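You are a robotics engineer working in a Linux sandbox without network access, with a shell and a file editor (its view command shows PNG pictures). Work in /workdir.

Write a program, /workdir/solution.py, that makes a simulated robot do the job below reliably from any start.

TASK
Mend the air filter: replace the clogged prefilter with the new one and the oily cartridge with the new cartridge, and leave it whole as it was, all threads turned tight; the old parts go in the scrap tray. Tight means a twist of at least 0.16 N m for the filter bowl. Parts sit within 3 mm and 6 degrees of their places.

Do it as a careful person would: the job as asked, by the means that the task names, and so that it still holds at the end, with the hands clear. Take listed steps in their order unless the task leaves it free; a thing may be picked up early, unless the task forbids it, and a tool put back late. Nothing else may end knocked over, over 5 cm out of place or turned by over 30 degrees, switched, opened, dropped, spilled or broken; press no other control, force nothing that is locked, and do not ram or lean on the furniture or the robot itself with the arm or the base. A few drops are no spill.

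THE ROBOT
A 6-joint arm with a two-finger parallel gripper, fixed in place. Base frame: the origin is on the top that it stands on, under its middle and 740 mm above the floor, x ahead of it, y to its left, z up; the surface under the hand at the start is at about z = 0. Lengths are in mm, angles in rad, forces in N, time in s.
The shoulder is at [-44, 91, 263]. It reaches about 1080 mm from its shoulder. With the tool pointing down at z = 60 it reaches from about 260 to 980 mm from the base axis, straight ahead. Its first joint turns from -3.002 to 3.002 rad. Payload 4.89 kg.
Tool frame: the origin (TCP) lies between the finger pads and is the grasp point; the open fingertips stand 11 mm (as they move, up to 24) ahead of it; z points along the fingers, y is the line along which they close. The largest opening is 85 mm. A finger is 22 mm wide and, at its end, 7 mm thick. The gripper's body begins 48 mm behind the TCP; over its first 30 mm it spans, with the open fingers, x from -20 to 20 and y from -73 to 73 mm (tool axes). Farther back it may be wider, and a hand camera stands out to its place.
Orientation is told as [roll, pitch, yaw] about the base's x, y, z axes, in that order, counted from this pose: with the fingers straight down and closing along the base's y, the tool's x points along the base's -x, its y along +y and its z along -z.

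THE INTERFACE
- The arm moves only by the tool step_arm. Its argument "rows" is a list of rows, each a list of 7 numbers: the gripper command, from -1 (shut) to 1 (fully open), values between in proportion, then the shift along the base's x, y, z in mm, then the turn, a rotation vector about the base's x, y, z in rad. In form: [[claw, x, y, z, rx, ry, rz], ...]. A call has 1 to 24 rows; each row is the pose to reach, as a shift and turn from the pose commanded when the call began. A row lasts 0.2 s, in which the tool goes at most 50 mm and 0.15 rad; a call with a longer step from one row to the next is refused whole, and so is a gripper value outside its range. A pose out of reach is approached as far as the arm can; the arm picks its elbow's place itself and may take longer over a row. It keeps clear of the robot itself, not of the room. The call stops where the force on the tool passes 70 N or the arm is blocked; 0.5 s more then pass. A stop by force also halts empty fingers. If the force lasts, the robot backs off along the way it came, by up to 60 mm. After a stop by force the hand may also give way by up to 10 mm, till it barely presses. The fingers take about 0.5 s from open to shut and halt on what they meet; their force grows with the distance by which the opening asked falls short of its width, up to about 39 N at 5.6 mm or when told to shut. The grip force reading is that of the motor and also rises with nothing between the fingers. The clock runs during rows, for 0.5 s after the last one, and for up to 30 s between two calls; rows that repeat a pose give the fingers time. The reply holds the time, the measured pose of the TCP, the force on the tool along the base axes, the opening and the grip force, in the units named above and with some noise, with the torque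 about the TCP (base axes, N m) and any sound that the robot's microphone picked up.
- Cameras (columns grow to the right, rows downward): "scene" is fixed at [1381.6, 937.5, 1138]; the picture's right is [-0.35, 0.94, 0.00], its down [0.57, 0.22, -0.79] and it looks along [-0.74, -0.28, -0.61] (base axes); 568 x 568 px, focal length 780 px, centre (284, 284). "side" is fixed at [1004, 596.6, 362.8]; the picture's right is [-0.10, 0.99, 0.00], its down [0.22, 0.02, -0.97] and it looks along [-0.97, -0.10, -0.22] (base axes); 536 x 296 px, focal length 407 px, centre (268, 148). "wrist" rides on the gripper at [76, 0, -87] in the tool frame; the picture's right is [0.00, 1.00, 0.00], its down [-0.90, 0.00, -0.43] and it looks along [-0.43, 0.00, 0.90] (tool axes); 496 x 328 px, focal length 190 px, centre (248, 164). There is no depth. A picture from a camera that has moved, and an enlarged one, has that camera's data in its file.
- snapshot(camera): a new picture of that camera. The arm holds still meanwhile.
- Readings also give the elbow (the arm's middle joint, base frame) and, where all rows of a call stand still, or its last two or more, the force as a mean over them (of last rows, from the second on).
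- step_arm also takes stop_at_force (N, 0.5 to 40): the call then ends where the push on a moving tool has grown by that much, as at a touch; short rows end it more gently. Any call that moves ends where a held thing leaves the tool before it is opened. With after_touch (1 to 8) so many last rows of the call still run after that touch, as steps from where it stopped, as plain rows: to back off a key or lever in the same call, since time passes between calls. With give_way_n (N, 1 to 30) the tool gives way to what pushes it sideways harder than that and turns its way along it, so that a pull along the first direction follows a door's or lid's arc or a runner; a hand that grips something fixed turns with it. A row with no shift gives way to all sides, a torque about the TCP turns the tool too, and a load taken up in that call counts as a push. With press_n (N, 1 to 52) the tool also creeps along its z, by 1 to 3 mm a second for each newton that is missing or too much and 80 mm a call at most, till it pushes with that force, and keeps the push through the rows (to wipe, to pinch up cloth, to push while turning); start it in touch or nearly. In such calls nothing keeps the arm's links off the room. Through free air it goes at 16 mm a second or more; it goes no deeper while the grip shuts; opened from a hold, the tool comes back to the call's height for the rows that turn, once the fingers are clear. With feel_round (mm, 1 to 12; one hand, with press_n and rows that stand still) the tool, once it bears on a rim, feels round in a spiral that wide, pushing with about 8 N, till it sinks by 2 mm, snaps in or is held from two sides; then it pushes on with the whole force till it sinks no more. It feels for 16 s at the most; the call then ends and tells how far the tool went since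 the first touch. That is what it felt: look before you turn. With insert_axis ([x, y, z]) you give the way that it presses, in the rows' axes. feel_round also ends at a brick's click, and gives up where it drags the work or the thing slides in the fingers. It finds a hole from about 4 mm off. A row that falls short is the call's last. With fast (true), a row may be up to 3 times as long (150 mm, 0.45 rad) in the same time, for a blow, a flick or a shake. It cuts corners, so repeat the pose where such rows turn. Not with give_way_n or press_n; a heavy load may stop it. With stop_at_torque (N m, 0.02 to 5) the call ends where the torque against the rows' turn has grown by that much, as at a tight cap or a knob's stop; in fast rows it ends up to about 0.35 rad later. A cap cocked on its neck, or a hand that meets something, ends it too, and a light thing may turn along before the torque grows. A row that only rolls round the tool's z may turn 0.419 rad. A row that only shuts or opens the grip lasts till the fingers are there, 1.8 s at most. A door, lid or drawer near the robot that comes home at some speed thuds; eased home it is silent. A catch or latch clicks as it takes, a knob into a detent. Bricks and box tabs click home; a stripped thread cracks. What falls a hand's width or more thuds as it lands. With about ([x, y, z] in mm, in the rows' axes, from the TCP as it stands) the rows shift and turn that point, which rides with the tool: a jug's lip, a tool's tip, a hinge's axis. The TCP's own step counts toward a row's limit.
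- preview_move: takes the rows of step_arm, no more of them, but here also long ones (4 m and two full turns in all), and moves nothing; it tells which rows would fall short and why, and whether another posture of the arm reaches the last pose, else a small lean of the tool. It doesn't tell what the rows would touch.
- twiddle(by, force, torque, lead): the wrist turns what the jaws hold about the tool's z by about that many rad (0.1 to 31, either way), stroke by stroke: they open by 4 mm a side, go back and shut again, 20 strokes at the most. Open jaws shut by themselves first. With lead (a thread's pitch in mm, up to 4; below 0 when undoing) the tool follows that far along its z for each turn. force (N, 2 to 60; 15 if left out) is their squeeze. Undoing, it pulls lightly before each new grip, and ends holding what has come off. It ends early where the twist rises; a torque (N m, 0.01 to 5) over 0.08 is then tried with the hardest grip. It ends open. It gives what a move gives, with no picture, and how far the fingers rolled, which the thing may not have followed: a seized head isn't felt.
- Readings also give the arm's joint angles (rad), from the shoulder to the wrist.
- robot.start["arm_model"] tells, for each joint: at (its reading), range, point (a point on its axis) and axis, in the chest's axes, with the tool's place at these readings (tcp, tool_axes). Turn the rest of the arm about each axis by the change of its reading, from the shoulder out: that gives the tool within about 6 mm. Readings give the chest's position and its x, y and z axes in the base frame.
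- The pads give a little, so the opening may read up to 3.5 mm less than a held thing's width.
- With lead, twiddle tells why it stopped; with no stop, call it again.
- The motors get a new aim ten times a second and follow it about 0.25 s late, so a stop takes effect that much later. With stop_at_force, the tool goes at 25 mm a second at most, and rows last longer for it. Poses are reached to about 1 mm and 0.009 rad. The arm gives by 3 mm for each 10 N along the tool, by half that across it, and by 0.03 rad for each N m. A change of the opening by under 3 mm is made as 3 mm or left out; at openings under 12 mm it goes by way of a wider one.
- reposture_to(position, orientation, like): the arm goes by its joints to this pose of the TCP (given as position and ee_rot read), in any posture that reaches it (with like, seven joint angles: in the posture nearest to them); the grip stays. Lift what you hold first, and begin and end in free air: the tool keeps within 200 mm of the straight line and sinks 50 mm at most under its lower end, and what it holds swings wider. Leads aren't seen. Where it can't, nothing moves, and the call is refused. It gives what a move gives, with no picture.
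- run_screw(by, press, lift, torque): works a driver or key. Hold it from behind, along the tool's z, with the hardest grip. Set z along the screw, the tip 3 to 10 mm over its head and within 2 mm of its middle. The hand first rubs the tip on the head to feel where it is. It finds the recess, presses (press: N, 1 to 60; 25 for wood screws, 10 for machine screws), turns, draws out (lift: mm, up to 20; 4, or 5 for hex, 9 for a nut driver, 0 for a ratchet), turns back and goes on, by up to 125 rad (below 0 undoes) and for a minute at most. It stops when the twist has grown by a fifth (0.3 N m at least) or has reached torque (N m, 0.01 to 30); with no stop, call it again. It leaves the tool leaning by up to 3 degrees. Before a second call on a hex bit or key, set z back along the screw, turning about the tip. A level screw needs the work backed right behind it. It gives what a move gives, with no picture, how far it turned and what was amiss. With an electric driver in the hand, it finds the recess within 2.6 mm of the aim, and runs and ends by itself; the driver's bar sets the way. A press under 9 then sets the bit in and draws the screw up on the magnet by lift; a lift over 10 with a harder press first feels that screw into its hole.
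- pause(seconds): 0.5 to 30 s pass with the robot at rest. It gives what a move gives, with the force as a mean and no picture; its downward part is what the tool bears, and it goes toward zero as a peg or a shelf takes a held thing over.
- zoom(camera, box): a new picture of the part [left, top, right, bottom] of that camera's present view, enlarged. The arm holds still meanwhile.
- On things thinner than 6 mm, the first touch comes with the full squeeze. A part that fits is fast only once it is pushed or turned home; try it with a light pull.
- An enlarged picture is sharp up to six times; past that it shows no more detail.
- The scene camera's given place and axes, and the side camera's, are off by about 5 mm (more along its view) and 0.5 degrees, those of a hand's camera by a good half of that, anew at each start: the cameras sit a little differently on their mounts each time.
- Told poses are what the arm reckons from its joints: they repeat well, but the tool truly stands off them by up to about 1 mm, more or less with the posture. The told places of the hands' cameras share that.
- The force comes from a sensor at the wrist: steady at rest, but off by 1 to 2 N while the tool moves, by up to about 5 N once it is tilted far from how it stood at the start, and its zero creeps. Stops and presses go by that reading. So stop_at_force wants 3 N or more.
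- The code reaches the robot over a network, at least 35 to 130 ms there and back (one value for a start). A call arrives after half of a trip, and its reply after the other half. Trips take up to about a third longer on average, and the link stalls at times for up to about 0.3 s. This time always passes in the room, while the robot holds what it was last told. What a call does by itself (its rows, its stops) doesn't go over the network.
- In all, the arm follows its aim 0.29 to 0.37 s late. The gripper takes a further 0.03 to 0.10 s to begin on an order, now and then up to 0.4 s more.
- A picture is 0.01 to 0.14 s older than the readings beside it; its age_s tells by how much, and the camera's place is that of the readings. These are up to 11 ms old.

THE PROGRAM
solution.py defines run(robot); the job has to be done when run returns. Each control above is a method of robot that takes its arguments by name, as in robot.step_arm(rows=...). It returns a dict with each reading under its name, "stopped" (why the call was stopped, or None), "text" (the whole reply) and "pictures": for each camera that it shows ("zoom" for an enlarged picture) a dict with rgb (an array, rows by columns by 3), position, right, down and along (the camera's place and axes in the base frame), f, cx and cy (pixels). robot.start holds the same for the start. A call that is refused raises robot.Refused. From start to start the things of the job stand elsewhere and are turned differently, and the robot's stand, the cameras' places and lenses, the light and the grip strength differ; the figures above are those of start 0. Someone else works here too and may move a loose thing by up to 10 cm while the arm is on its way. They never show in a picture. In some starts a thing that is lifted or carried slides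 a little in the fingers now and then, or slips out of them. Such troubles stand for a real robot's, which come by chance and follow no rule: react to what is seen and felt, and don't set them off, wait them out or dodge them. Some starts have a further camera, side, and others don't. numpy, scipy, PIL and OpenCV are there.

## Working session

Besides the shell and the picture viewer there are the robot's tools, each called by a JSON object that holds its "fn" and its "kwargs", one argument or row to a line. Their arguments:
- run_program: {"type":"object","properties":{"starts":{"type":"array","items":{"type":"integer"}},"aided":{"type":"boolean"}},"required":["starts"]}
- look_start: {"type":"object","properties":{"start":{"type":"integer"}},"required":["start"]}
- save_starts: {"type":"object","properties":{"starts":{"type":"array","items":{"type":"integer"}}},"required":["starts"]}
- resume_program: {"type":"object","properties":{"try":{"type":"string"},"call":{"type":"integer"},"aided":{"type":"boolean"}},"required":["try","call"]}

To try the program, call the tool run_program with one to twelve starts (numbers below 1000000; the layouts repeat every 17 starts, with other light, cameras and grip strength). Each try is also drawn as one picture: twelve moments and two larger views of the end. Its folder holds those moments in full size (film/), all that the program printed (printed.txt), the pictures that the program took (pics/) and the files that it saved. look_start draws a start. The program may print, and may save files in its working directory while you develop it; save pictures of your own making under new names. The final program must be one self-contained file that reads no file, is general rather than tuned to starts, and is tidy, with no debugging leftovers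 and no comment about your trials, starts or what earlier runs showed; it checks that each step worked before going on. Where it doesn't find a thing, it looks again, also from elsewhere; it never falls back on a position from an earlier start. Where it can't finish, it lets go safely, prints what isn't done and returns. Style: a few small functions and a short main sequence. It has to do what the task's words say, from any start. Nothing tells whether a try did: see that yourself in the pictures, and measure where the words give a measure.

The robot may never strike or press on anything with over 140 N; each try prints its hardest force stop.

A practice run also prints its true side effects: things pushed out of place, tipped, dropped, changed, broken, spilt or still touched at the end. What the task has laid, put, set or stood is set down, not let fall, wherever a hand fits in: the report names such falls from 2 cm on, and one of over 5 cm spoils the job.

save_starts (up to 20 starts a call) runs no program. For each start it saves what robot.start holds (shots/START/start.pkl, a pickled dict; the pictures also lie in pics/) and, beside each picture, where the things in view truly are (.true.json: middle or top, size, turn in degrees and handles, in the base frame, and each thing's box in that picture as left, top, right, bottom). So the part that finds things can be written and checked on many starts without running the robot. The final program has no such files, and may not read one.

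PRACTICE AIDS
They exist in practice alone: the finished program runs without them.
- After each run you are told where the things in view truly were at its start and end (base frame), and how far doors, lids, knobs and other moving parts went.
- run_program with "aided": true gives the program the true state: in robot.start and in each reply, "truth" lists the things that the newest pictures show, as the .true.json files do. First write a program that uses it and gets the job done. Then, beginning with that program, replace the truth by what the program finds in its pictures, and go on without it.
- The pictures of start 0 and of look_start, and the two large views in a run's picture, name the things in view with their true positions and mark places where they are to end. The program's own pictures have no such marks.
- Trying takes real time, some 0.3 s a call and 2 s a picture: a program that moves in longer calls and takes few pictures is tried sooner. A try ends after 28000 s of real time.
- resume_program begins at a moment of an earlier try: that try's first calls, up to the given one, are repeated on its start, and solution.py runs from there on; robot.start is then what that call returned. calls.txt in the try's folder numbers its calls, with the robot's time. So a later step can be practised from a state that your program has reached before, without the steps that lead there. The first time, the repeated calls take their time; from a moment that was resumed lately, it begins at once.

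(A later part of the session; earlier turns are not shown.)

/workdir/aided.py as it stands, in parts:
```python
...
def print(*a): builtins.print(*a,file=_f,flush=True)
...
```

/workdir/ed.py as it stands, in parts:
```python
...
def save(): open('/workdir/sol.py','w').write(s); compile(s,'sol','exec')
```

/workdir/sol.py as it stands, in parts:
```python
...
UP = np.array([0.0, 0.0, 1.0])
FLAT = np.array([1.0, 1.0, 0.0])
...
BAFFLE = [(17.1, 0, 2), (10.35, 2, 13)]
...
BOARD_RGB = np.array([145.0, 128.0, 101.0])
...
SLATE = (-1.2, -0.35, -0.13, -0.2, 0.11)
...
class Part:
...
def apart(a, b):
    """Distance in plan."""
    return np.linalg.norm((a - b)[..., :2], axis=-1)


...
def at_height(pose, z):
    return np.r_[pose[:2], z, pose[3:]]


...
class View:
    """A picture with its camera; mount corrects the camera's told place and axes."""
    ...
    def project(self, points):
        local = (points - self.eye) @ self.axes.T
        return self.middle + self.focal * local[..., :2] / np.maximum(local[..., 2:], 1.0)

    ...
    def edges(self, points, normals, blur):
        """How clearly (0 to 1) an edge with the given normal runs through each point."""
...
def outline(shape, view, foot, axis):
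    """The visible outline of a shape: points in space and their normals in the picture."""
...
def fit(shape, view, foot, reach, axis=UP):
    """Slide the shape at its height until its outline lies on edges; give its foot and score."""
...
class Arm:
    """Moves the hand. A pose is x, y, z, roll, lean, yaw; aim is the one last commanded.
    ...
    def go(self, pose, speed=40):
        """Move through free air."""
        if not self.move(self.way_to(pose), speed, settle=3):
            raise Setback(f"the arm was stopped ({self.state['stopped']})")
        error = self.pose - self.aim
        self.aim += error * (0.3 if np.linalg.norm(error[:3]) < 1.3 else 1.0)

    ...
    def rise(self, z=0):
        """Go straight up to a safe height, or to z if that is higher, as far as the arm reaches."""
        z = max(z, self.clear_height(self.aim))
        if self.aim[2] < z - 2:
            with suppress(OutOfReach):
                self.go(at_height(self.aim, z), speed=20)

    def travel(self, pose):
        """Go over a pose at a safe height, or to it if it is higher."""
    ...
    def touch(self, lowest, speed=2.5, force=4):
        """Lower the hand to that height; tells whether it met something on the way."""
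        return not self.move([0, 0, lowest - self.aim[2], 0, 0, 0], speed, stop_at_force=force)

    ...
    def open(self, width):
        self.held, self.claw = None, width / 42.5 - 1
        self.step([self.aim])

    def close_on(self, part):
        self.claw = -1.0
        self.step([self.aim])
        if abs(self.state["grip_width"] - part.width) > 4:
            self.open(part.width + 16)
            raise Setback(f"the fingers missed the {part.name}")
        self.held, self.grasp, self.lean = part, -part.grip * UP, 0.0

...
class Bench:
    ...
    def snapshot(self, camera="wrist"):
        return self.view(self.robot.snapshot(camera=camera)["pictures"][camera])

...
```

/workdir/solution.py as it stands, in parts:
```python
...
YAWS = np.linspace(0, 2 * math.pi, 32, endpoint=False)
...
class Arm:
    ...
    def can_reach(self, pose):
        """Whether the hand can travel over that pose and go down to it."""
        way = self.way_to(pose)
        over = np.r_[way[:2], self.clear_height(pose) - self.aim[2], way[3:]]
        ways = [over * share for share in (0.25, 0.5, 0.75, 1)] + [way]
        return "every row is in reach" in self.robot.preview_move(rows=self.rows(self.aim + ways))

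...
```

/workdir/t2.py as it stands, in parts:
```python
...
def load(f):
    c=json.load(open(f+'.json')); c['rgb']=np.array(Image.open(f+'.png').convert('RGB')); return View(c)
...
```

View /tmp/a.png

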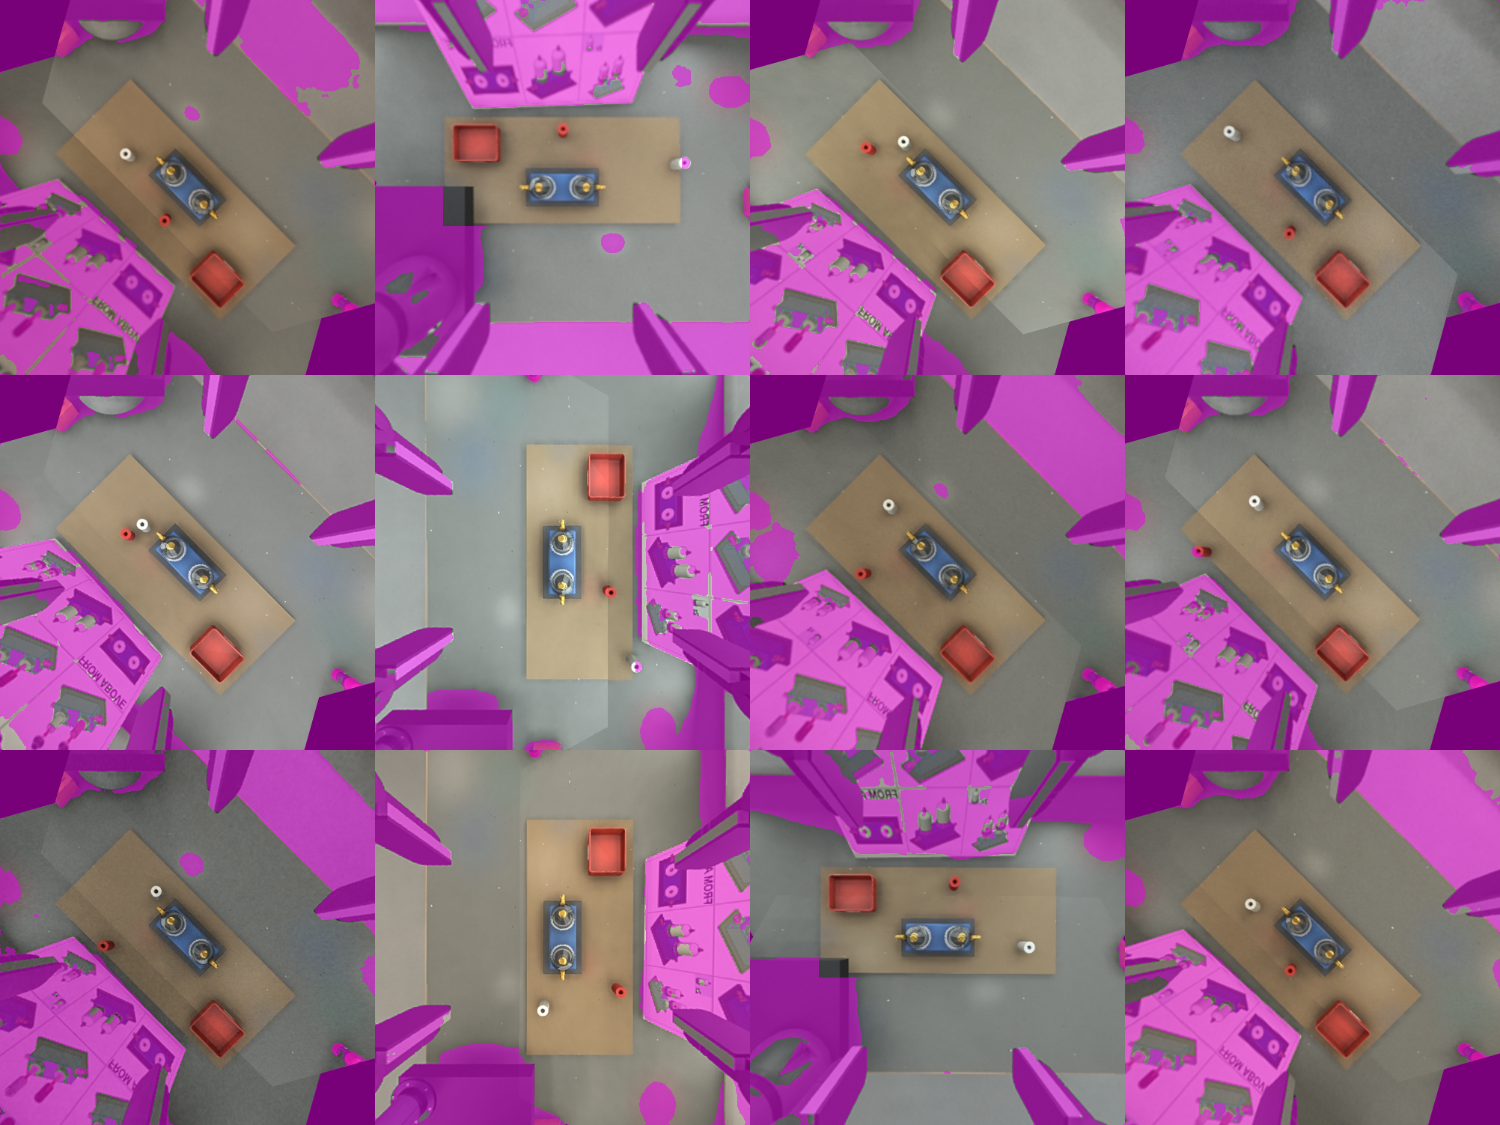

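```bash
cd /workdir && cat runs/041_start79/pics/511_zoom.json | head -c 700; echo; cat > /tmp/bf.py <<'E'
import sys,pickle,glob,json; sys.path.insert(0,'/workdir')
from sol import *
from PIL import Image
out=[]
for f in sorted(glob.glob('runs/0[1-4]*_start*/log.pkl')):
    if f<'runs/018': continue
    try: L=pickle.load(open(f,'rb'))
    except Exception as e: continue
    for r in L:
        if 'shape' in r and r['shape']==BAFFLE and ('examine' in r['tag']):
            t=[t for t in (r['truth'] or []) if t['name']=='baffle']
            t=min(t,key=lambda t:apart(np.array(t['centre']),r['foot'])) if t else None
            if t and apart(np.array(t['centre']),r['foot'])<12:
                print(f,r['n'],r['tag'][-30:],round(r['score'],2),t['centre'],t['tilt']); out.append(dict(r,t=t))
pickle.dump(out,open('/tmp/baffles.pkl','wb'))
E
python /tmp/bf.py
```

```text
{"position": [263.3, -550.3, 427.6], "right": [0.0005, 1.0, 0.0009], "down": [0.9018, -0.0008, 0.432], "along": [0.432, 0.0006, -0.9019], "f": 1135.9, "cx": 687.2, "cy": 683.9, "age_s": 0.027}
runs/020_start12/log.pkl 174 >locate>examine>sight>close_up 0.46 [68.0, 433.0, 13.0] 0
runs/022_start33/log.pkl 390 >locate>examine>sight>close_up 0.57 [408.0, 636.0, 13.0] 0
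runs/025_start30/log.pkl 250 >locate>examine>sight>close_up 0.54 [540.0, -321.0, 13.0] 0
runs/025_start30/log.pkl 279 >locate>examine>sight>close_up 0.54 [540.0, -321.0, 13.0] 0
runs/025_start30/log.pkl 287 >locate>examine>sight>close_up 0.59 [540.0, -321.0, 13.0] 0
runs/025_start30/log.pkl 295 >locate>examine>sight>close_up 0.6 [540.0, -321.0, 13.0] 0
runs/025_start30/log.pkl 312 >locate>examine>sight>close_up 0.39 [540.0, -321.0, 13.0] 0
runs/025_start30/log.pkl 319 >locate>examine>sight>close_up 0.57 [540.0, -321.0, 13.0] 0
runs/025_start30/log.pkl 331 >locate>examine>sight>close_up 0.54 [540.0, -321.0, 13.0] 0
runs/025_start30/log.pkl 347 >locate>examine>sight>close_up 0.4 [540.0, -321.0, 13.0] 0
runs/025_start30/log.pkl 355 >locate>examine>sight>close_up 0.54 [540.0, -321.0, 13.0] 0
runs/025_start30/log.pkl 369 >locate>examine>sight>close_up 0.4 [540.0, -321.0, 13.0] 0
runs/025_start30/log.pkl 376 >locate>examine>sight>close_up 0.41 [540.0, -321.0, 13.0] 0
runs/025_start30/log.pkl 387 >locate>examine>sight>close_up 0.53 [540.0, -321.0, 13.0] 0
runs/025_start30/log.pkl 393 >locate>examine>sight>close_up 0.59 [540.0, -321.0, 13.0] 0
runs/025_start30/log.pkl 401 >locate>examine>sight>close_up 0.58 [540.0, -321.0, 13.0] 0
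runs/025_start30/log.pkl 418 >locate>examine>sight>close_up 0.41 [540.0, -321.0, 13.0] 0
runs/025_start30/log.pkl 425 >locate>examine>sight>close_up 0.55 [540.0, -321.0, 13.0] 0
runs/025_start30/log.pkl 433 >locate>examine>sight>close_up 0.53 [540.0, -321.0, 13.0] 0
runs/025_start30/log.pkl 441 >locate>examine>sight>close_up 0.56 [540.0, -321.0, 13.0] 0
runs/025_start30/log.pkl 456 >locate>examine>sight>close_up 0.42 [540.0, -321.0, 13.0] 0
runs/025_start30/log.pkl 471 >locate>examine>sight>close_up 0.55 [540.0, -321.0, 13.0] 0
runs/025_start30/log.pkl 479 >locate>examine>sight>close_up 0.58 [540.0, -321.0, 13.0] 0
runs/025_start30/log.pkl 487 >locate>examine>sight>close_up 0.6 [540.0, -321.0, 13.0] 0
runs/026_start46/log.pkl 157 >locate>examine>sight>close_up 0.62 [333.0, 555.0, 13.0] 0
runs/026_start52/log.pkl 217 >locate>examine>sight>close_up 0.5 [66.0, 371.0, 13.0] 0
runs/026_start54/log.pkl 157 >locate>examine>sight>close_up 0.52 [287.0, 601.0, 13.0] 0
runs/029_start64/log.pkl 386 >locate>examine>sight>close_up 0.54 [539.0, -271.0, 13.0] 0
runs/038_start75/log.pkl 203 >locate>examine>sight>close_up 0.55 [262.0, -349.0, 13.0] 0
```

```bash
cd /workdir && cat > /tmp/bf2.py <<'E'
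import sys,pickle,glob,json; sys.path.insert(0,'/workdir')
from sol import *
from PIL import Image
np.set_printoptions(precision=1,suppress=True)
B=pickle.load(open('/tmp/baffles.pkl','rb'))
items=[(View(r['pic'],r['mount'],r['board']),np.array(r['t']['centre'])*FLAT,'up') for r in B[:7]+B[-5:]]
for f in sorted(glob.glob('runs/041_start79/pics/*_zoom.json')):
    n=int(f.split('/')[-1].split('_')[0])
    if not 510<n<600: continue
    j=json.load(open(f)); j['rgb']=np.array(Image.open(f[:-4]+'png').convert('RGB'))
    v=View(j,np.zeros(6),BOARD_RGB); c=np.array([271,-692,0.])
    if np.abs(v.project(c+15*UP)-[248,164]).max()<25: items.append((v,c,'down%d'%n))
ims=[]
for HOLE in (5.2,):
  for v,c,k in items:
    p=v.project(c+12*UP)
    a=fit(BAFFLE,v,c+6*UP,8)
    b=fit(BAFFLE+[(HOLE,0,0)],v,c+21*UP,8,-UP)
    def part(shape,foot,ax):
        P,N=outline(BAFFLE+[(HOLE,0,0)] if ax[2]<0 else BAFFLE,v,foot,ax); e=v.edges(P[None],N,1.2)[0]; inner=apart(P,foot)<12
        return e[inner].mean(), e[~inner].mean(), P
    ia=part(BAFFLE,a[0],UP); ib=part(BAFFLE,b[0],-UP)
    print(k,'up %.2f (in %.2f rim %.2f)'%(a[1],*ia[:2]),'down %.2f (in %.2f rim %.2f)'%(b[1],*ib[:2]),(a[0]-c)[:2],(b[0]-c)[:2])
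    im=v.rgb.astype(np.uint8).copy()
    for q in v.project(ia[2] if k=='up' else ib[2]).round().astype(int): im[q[1],q[0]]=(0,255,0)
    im=(255*(im/255.)**.6).astype(np.uint8)
    ims.append(cv2.resize(im[64:264,148:348],(300,300)))
ims=ims[:20]; ims+=[ims[0]*0]*(-len(ims)%5)
Image.fromarray(np.vstack([np.hstack(ims[i:i+5]) for i in range(0,len(ims),5)])).save('/tmp/a.png')
E
python /tmp/bf2.py
```

```text
up up 0.46 (in 0.35 rim 0.56) down 0.34 (in 0.07 rim 0.44) [-0.1  0.9] [4.6 2.7]
up up 0.57 (in 0.45 rim 0.66) down 0.44 (in 0.12 rim 0.56) [ 0.1 -1.6] [-6.6 -6.5]
up up 0.54 (in 0.48 rim 0.59) down 0.48 (in 0.20 rim 0.58) [1.2 1.7] [-5.2  5.2]
up up 0.54 (in 0.38 rim 0.67) down 0.42 (in 0.02 rim 0.57) [0.3 2.4] [-0.4  5.5]
up up 0.59 (in 0.54 rim 0.64) down 0.41 (in 0.23 rim 0.50) [2.8 1.2] [-8.2  4.4]
up up 0.60 (in 0.55 rim 0.65) down 0.41 (in 0.23 rim 0.51) [2.8 1.2] [-8.2  4.4]
up up 0.39 (in 0.35 rim 0.43) down 0.32 (in 0.15 rim 0.39) [-0.3  1.5] [-6.8  4.6]
up up 0.62 (in 0.51 rim 0.70) down 0.44 (in 0.09 rim 0.57) [ 1.  -0.3] [-3.  -2.6]
up up 0.50 (in 0.37 rim 0.60) down 0.40 (in 0.17 rim 0.48) [ 0.9 -1.2] [5.4 2.8]
up up 0.52 (in 0.42 rim 0.61) down 0.33 (in 0.03 rim 0.44) [-1.6 -0.7] [-4.8 -3.4]
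up up 0.54 (in 0.45 rim 0.62) down 0.47 (in 0.20 rim 0.57) [ 0.2 -0.8] [-5.6  1.1]
up up 0.55 (in 0.44 rim 0.64) down 0.40 (in 0.06 rim 0.53) [ 2.  -0.3] [4.8 2.2]
down511 up 0.31 (in 0.08 rim 0.49) down 0.53 (in 0.54 rim 0.53) [ 0.5 -7. ] [-0.3 -1.8]
down519 up 0.30 (in 0.08 rim 0.49) down 0.54 (in 0.54 rim 0.53) [ 2.6 -1. ] [1.9 4.2]
down525 up 0.30 (in 0.07 rim 0.48) down 0.53 (in 0.54 rim 0.53) [ 2.6 -0.9] [1.9 4.2]
down535 up 0.31 (in 0.08 rim 0.50) down 0.54 (in 0.54 rim 0.54) [ 0.2 -7.1] [-0.4 -1.8]
down544 up 0.27 (in 0.03 rim 0.46) down 0.53 (in 0.45 rim 0.56) [ 0.7 -2.1] [ 0.1 -2.5]
down554 up 0.27 (in 0.03 rim 0.45) down 0.54 (in 0.50 rim 0.55) [2.9 3.9] [2.1 3.2]
down563 up 0.32 (in 0.11 rim 0.53) down 0.57 (in 0.59 rim 0.56) [ 1.6 -3.8] [1.4 5.6]
down573 up 0.20 (in 0.25 rim 0.16) down 0.57 (in 0.55 rim 0.58) [-2.4  3.5] [-0.7 -2.2]
down587 up 0.31 (in 0.09 rim 0.50) down 0.55 (in 0.54 rim 0.55) [ 0.3 -7. ] [-0.4 -1.7]
down592 up 0.30 (in 0.07 rim 0.48) down 0.53 (in 0.54 rim 0.53) [ 2.6 -0.8] [1.9 4.2]
down598 up 0.30 (in 0.07 rim 0.48) down 0.54 (in 0.55 rim 0.53) [ 2.6 -0.8] [1.9 4.2]
```

View /tmp/a.png

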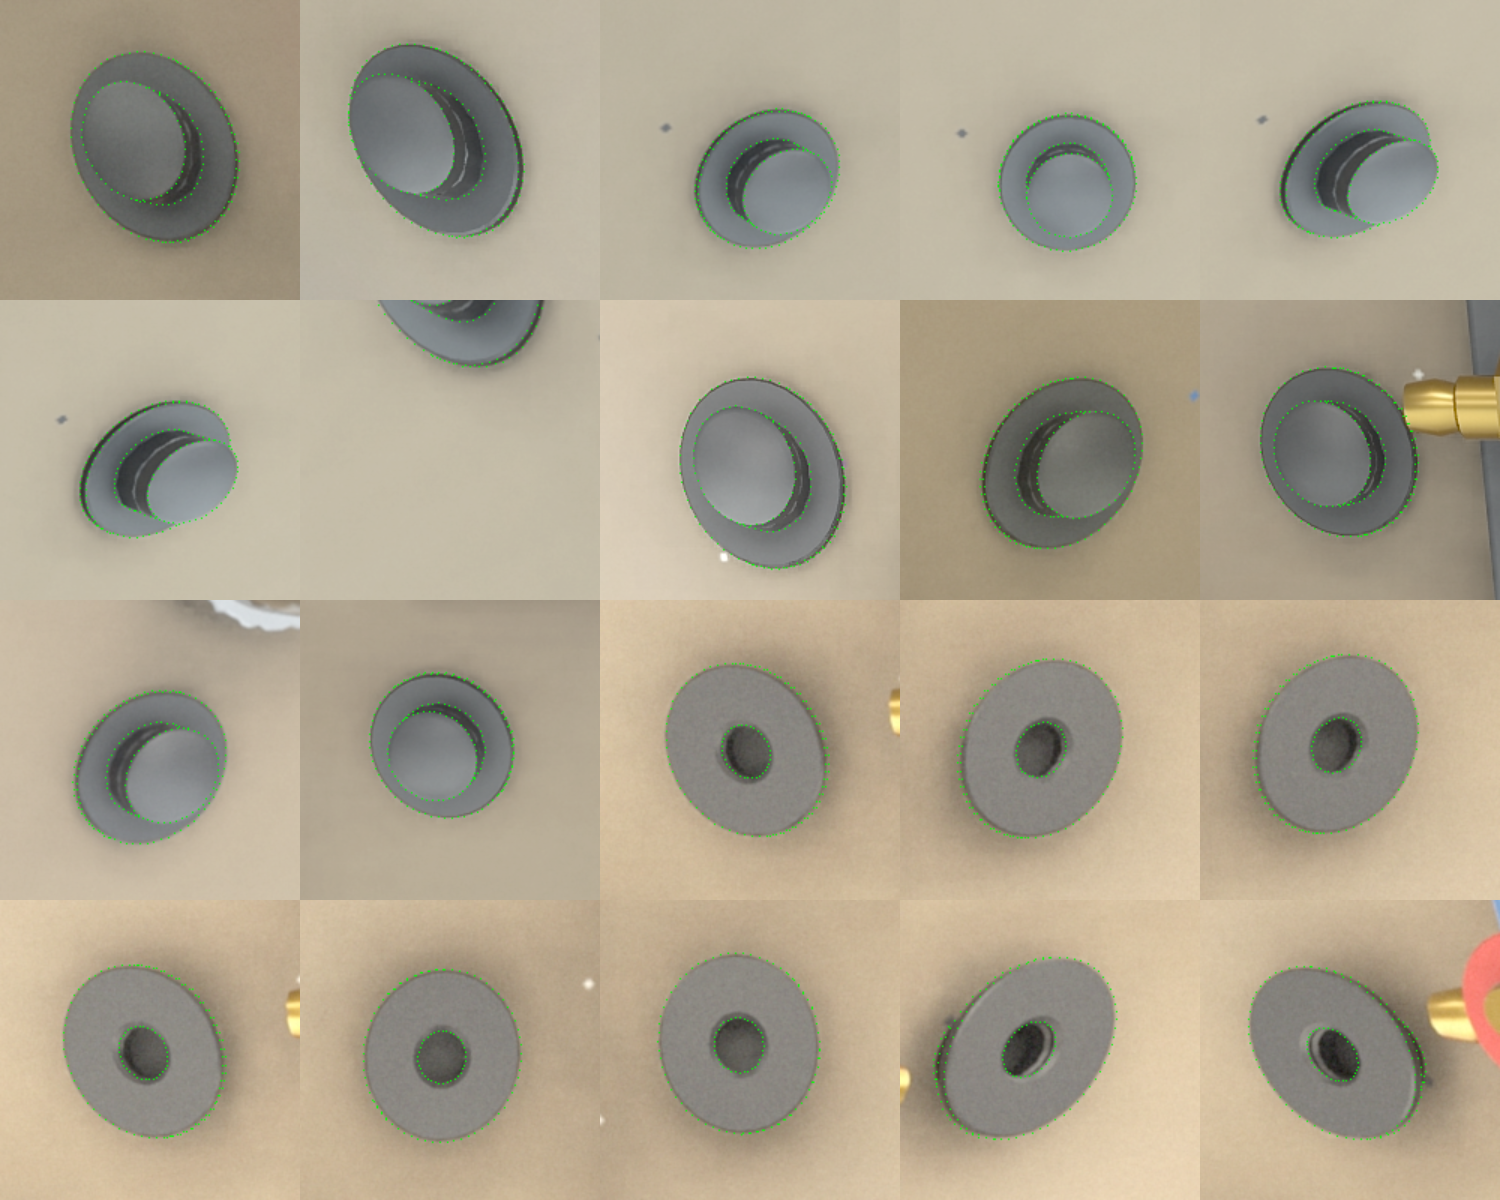

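```bash
cd /workdir && cat > exp1.py <<'E'
import sys,importlib.util,numpy as np
spec=importlib.util.spec_from_file_location('sol','/workdir/sol_v7.py'); sol=importlib.util.module_from_spec(spec); sys.modules['sol']=sol; spec.loader.exec_module(sol)
from sol import *
from PIL import Image
np.set_printoptions(precision=2,suppress=True)
def truth(robot,tag):
    o=robot.snapshot(camera='scene')
    print(tag,[(t['centre'],t['tilt']) for t in o['truth'] if t['name']=='baffle' and t['centre'][2]<100])
    return [np.array(t['centre'],float) for t in o['truth'] if t['name']=='baffle' and t['centre'][2]<100]
def run(robot):
    print(list(robot.start)[:30])
    robot.start.setdefault('arm_model',{'point':[[0,0,0]]})
    arm=Arm(robot); arm.pivot=np.array([-44,91,263.]) if 0 else arm.pivot
    print(arm.pivot,arm.sidestep,arm.pose)
    arm.open(50); arm.rise(340)
    truth(robot,'start')
    for lean in (-0.7,-0.85,-1.0,-1.2,1.25,1.35,1.45):
        yaw=-1.57 if lean>0 else 1.57
        p=np.r_[130,-560,120,0,lean,yaw]
        try:
            arm.travel(p); arm.go(p)
            met=arm.touch(0,speed=3,force=4)
            print('lean',lean,met,arm.pose,arm.state['force'],arm.state['torque'])
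            if lean in(-1.0,1.35):
                pic=robot.snapshot(camera='scene')
            arm.rise()
        except Setback as e: print(lean,e); arm.rise()
E
cp exp1.py solution.py; python - <<'E'
import pickle,glob
for s in (2,11):
    for f in glob.glob(f'/workdir/shots/{s}/start.pkl'):
        d=pickle.load(open(f,'rb')); print(s,d['chest position'],d['arm_model']['point'][0])
E
```

```text
2 [0.2, 0.0, 262.9] [60.0, 0.0, 0.0]
11 [0.2, -0.0, 263.1] [60.0, 0.0, 0.0]
```

{"fn": "resume_program", "kwargs": {
  "try": "041_start79",
  "call": 461,
  "aided": true
}}

```text
start 79: the program ran to its end; ended at 880 s after 41 calls; force stops 0; side effects: none; picture: runs/042_start79/film.png
truly, at the start (base frame, mm): new prefilter middle [432.0, -294.0, 23.0], turned 161.0 degrees; new cartridge middle [430.0, -422.0, 23.0], turned -174.0 degrees; baffle middle [263.0, -508.0, 107.0], turned -90.0 degrees; filter bowl middle [263.0, -508.0, 104.0], turned -90.0 degrees; baffle middle [263.0, -592.0, 107.0], turned -90.0 degrees; filter bowl middle [263.0, -592.0, 104.0], turned -90.0 degrees; clogged prefilter middle [263.0, -508.0, 82.0], turned -90.0 degrees; oily cartridge middle [263.0, -592.0, 82.0], turned -90.0 degrees; f scrap top [373.0, -765.0, 10.0], turned -90.0 degrees; filter head middle [263.0, -550.0, 57.0], turned -90.0 degrees; air filter board middle [308.0, -550.0, 3.0], turned -90.0 degrees
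truly, at the end (base frame, mm): new prefilter middle [264.0, -509.0, 82.0], turned 74.0 degrees; new cartridge middle [264.0, -593.0, 82.0], turned -71.0 degrees; baffle middle [264.0, -509.0, 107.0], turned -97.0 degrees; filter bowl middle [264.0, -509.0, 104.0], turned -175.0 degrees; baffle middle [271.0, -692.0, 13.0], turned -46.0 degrees; filter bowl middle [264.0, -347.0, 54.0], turned 11.0 degrees; clogged prefilter middle [371.0, -783.0, 27.0], turned -90.0 degrees; oily cartridge middle [370.0, -740.0, 27.0], turned 95.0 degrees; f scrap top [374.0, -765.0, 10.0], turned -90.0 degrees; filter head middle [264.0, -551.0, 57.0], turned -90.0 degrees; air filter board middle [308.0, -550.0, 3.0], turned -90.0 degrees
['stopped', 'text', 'time_s', 'position', 'ee_rot', 'force', 'torque', 'grip_width', 'grasp_force', 'joint angles', 'elbow', 'chest position', 'chest axes', 'taken', 'truth', 'pictures', 'arm_model']
[ 60.   0. 263.] 134.11927649001856 [ 339.9 -549.7  340.2    0.    -0.     0. ]
start [([271.0, -692.0, 13.0], 180)]
lean -0.7 True [ 129.8  -560.4    22.9     0.     -0.7    -4.56] [-2.0, -0.8, 0.7] [0.1, -0.21, -0.12]
-0.85 the arm cannot reach that far
lean -1.0 True [ 131.9  -560.     27.9     0.04   -1.     -4.57] [-3.0, -1.2, -0.9] [0.21, -0.17, -0.35]
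-1.2 the arm cannot reach that far
lean 1.25 True [ 129.6  -560.     23.7    -0.      1.25   -1.57] [-3.9, -1.1, -1.6] [0.3, -0.13, -0.48]
lean 1.35 True [ 130.3  -560.2    33.2    -0.01    1.35   -1.58] [-3.2, -0.1, -3.3] [0.5, -0.05, -0.4]
lean 1.45 True [ 130.2  -559.8    42.7     0.02    1.45   -1.55] [-3.7, -0.1, -3.1] [0.49, -0.02, -0.47]
```

```bash
cd /workdir && cat > exp2.py <<'E'
import sys,importlib.util,numpy as np
spec=importlib.util.spec_from_file_location('sol','/workdir/sol_v7.py'); sol=importlib.util.module_from_spec(spec); sys.modules['sol']=sol; spec.loader.exec_module(sol)
from sol import *
from PIL import Image
np.set_printoptions(precision=2,suppress=True)
def truth(robot,tag):
    o=robot.snapshot(camera='wrist')
    T=[t for t in o['truth'] if t['name']=='baffle' and t['centre'][2]<100]
    print(tag,T)
    return np.array(T[0]['centre'],float),T[0]['tilt']
def run(robot):
    arm=Arm(robot)
    arm.open(54); arm.rise(340)
    baffle=Part("baffle", BAFFLE, SLATE, (15, 6), 17, 15, seat=99, grip=28, width=34)
    c,tilt=truth(robot,'start')
    for lean in (1.05,1.12,0.98,1.25):
        p=np.r_[c[:2],32,0,0,-1.57]
        arm.travel(p); arm.go(at_height(p,60)); print('met',arm.touch(32,speed=5,force=8))
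        arm.close_on(baffle); print('w',arm.state['grip_width'])
        q=np.r_[390,-540,40,0,lean,-1.3]
        arm.travel(q); print(arm.touch(60,speed=5,force=8),arm.touch(10),arm.pose,arm.state['force'],arm.state['grip_width'])
        truth(robot,'held')
        arm.open(50); truth(robot,'open'); arm.rise()
        arm.go(np.r_[390,-540,340,0,0,-1.3]); arm.go(np.r_[390,-540,120,0,0,-1.3])
        c,tilt=truth(robot,'after %.2f'%lean)
        if tilt<170: break
E
cp exp2.py solution.py
```

```text
(no output)
```

{"fn": "resume_program", "kwargs": {
  "try": "041_start79",
  "call": 461,
  "aided": true
}}

```text
start 79: the program crashed; ended at 778 s after 10 calls; force stops 0; side effects: f baffle1 is still touched; picture: runs/043_start79/film.png
truly, at the start (base frame, mm): new prefilter middle [432.0, -294.0, 23.0], turned 161.0 degrees; new cartridge middle [430.0, -422.0, 23.0], turned -174.0 degrees; baffle middle [263.0, -508.0, 107.0], turned -90.0 degrees; filter bowl middle [263.0, -508.0, 104.0], turned -90.0 degrees; baffle middle [263.0, -592.0, 107.0], turned -90.0 degrees; filter bowl middle [263.0, -592.0, 104.0], turned -90.0 degrees; clogged prefilter middle [263.0, -508.0, 82.0], turned -90.0 degrees; oily cartridge middle [263.0, -592.0, 82.0], turned -90.0 degrees; f scrap top [373.0, -765.0, 10.0], turned -90.0 degrees; filter head middle [263.0, -550.0, 57.0], turned -90.0 degrees; air filter board middle [308.0, -550.0, 3.0], turned -90.0 degrees
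truly, at the end (base frame, mm): new prefilter middle [264.0, -509.0, 82.0], turned 74.0 degrees; new cartridge middle [264.0, -593.0, 82.0], turned -71.0 degrees; baffle middle [264.0, -509.0, 107.0], turned -97.0 degrees; filter bowl middle [264.0, -509.0, 104.0], turned -175.0 degrees; baffle middle [385.0, -524.0, 331.0], turned -15.0 degrees; filter bowl middle [264.0, -347.0, 54.0], turned 11.0 degrees; clogged prefilter middle [371.0, -783.0, 27.0], turned -90.0 degrees; oily cartridge middle [370.0, -740.0, 27.0], turned 95.0 degrees; f scrap top [374.0, -765.0, 10.0], turned -90.0 degrees; air filter leaflet middle [575.0, -552.0, 133.0], turned -92.0 degrees; filter head middle [264.0, -551.0, 57.0], turned -90.0 degrees; air filter board middle [308.0, -550.0, 3.0], turned -90.0 degrees; scrap tray middle [374.0, -765.0, 20.0], turned -90.0 degrees
start [{'name': 'baffle', 'centre': [271.0, -692.0, 13.0], 'size': [34.0, 34.0, 14.0], 'yaw': -46.0, 'tilt': 180, 'foot_top_z': [6.0, 21.0]}]
met False
w 33.6
Traceback (most recent call last):
  File "/workdir/sol_v7.py", line 481, in travel
    self.go(over)
    ~~~~~~~^^^^^^
  File "/workdir/sol_v7.py", line 458, in go
    if not self.move(self.way_to(pose), speed, settle=3):
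           ~~~~~~~~~^^^^^^^^^^^^^^^^^^^^^^^^^^^^^^^^^^^^
  File "/workdir/sol_v7.py", line 432, in move
    return all(self.step(poses[first:first + 20], **options) for first in range(0, len(poses), 20))
  File "/workdir/sol_v7.py", line 432, in <genexpr>
    return all(self.step(poses[first:first + 20], **options) for first in range(0, len(poses), 20))
               ~~~~~~~~~^^^^^^^^^^^^^^^^^^^^^^^^^^^^^^^^^^^^
  File "/workdir/sol_v7.py", line 424, in step
    raise OutOfReach("the arm cannot reach that far")
sol.OutOfReach: the arm cannot reach that far

During handling of the above exception, another exception occurred:

Traceback (most recent call last):
  File "solution.py", line 21, in run
    arm.travel(q); print(arm.touch(60,speed=5,force=8),arm.touch(10),arm.pose,arm.state['force'],arm.state['grip_width'])
    ~~~~~~~~~~^^^
  File "/workdir/sol_v7.py", line 484, in travel
    self.go(over)
    ~~~~~~~^^^^^^
  File "/workdir/sol_v7.py", line 458, in go
    if not self.move(self.way_to(pose), speed, settle=3):
           ~~~~~~~~~^^^^^^^^^^^^^^^^^^^^^^^^^^^^^^^^^^^^
  File "/workdir/sol_v7.py", line 432, in move
    return all(self.step(poses[first:first + 20], **options) for first in range(0, len(poses), 20))
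  File "/workdir/sol_v7.py", line 432, in <genexpr>
    return all(self.step(poses[first:first + 20], **options) for first in range(0, len(poses), 20))
               ~~~~~~~~~^^^^^^^^^^^^^^^^^^^^^^^^^^^^^^^^^^^^
  File "/workdir/sol_v7.py", line 424, in step
    raise OutOfReach("the arm cannot reach that far")
sol.OutOfReach: the arm cannot reach that far
```

```bash
cd /workdir && python - <<'E'
s=open('exp2.py').read()
s=s.replace("        q=np.r_[390,-540,40,0,lean,-1.3]\n","""        arm.rise()
        for xy in ((390,-540),(390,-460)):
          for L in (lean,1.25,-0.9): print(xy,L,''.join('x' if arm.can_reach(np.r_[xy,25,0,L,y]) else '.' for y in YAWS))
        q=next(q for q in (np.r_[390,-480,30,0,lean,y] for y in (-1.57,-1.7,-1.45,-1.8,1.57)) if arm.can_reach(q))
""").replace("390,-540,340","390,-480,340").replace("390,-540,120","390,-480,120").replace("for xy in ((390,-540),(390,-460)):","for xy in ((390,-480),)*(lean==1.05):")
open('exp2.py','w').write(s)
E
cp exp2.py solution.py
```

```text
(no output)
```

{"fn": "resume_program", "kwargs": {
  "try": "041_start79",
  "call": 461,
  "aided": true
}}

```text
start 79: the program ran to its end; ended at 814 s after 116 calls; force stops 0; side effects: none; picture: runs/044_start79/film.png
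truly, at the start (base frame, mm): new prefilter middle [432.0, -294.0, 23.0], turned 161.0 degrees; new cartridge middle [430.0, -422.0, 23.0], turned -174.0 degrees; baffle middle [263.0, -508.0, 107.0], turned -90.0 degrees; filter bowl middle [263.0, -508.0, 104.0], turned -90.0 degrees; baffle middle [263.0, -592.0, 107.0], turned -90.0 degrees; filter bowl middle [263.0, -592.0, 104.0], turned -90.0 degrees; clogged prefilter middle [263.0, -508.0, 82.0], turned -90.0 degrees; oily cartridge middle [263.0, -592.0, 82.0], turned -90.0 degrees; f scrap top [373.0, -765.0, 10.0], turned -90.0 degrees; filter head middle [263.0, -550.0, 57.0], turned -90.0 degrees; air filter board middle [308.0, -550.0, 3.0], turned -90.0 degrees
truly, at the end (base frame, mm): new prefilter middle [264.0, -509.0, 82.0], turned 74.0 degrees; new cartridge middle [264.0, -593.0, 82.0], turned -71.0 degrees; baffle middle [264.0, -509.0, 107.0], turned -97.0 degrees; filter bowl middle [264.0, -509.0, 104.0], turned -175.0 degrees; baffle middle [392.0, -464.0, 18.0], turned -49.0 degrees; filter bowl middle [264.0, -347.0, 54.0], turned 11.0 degrees; clogged prefilter middle [371.0, -783.0, 27.0], turned -90.0 degrees; oily cartridge middle [370.0, -740.0, 27.0], turned 95.0 degrees; f scrap top [374.0, -765.0, 10.0], turned -90.0 degrees; air filter board middle [308.0, -550.0, 3.0], turned -90.0 degrees; filter head middle [264.0, -551.0, 57.0], turned -90.0 degrees; air filter leaflet middle [575.0, -552.0, 133.0], turned -92.0 degrees; scrap tray middle [374.0, -765.0, 20.0], turned -90.0 degrees
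start [{'name': 'baffle', 'centre': [271.0, -692.0, 13.0], 'size': [34.0, 34.0, 14.0], 'yaw': -46.0, 'tilt': 180, 'foot_top_z': [6.0, 21.0]}]
met False
w 33.6
(390, -480) 1.05 xxxxxxxxxxxxxxxxxxxxxxxxxxxxxxxx
(390, -480) 1.25 xxxx..xxxxxxxxxxxxxxxxxxxxxxxxxx
(390, -480) -0.9 xxxxxxxxxxxxxxxxxxxxxxxxxxxxxxxx
False True [ 389.3  -480.5    27.2     0.      1.05   -1.57] [-3.2, -0.5, -0.7] 33.2
held [{'name': 'baffle', 'centre': [389.0, -464.0, 18.0], 'size': [34.0, 34.0, 14.0], 'yaw': -36.0, 'tilt': 120, 'foot_top_z': [-6.0, 42.0]}]
open [{'name': 'baffle', 'centre': [392.0, -464.0, 18.0], 'size': [34.0, 34.0, 14.0], 'yaw': -49.0, 'tilt': 121, 'foot_top_z': [-4.0, 40.0]}]
after 1.05 [{'name': 'baffle', 'centre': [392.0, -464.0, 18.0], 'size': [34.0, 34.0, 14.0], 'yaw': -49.0, 'tilt': 121, 'foot_top_z': [-4.0, 40.0]}]
```

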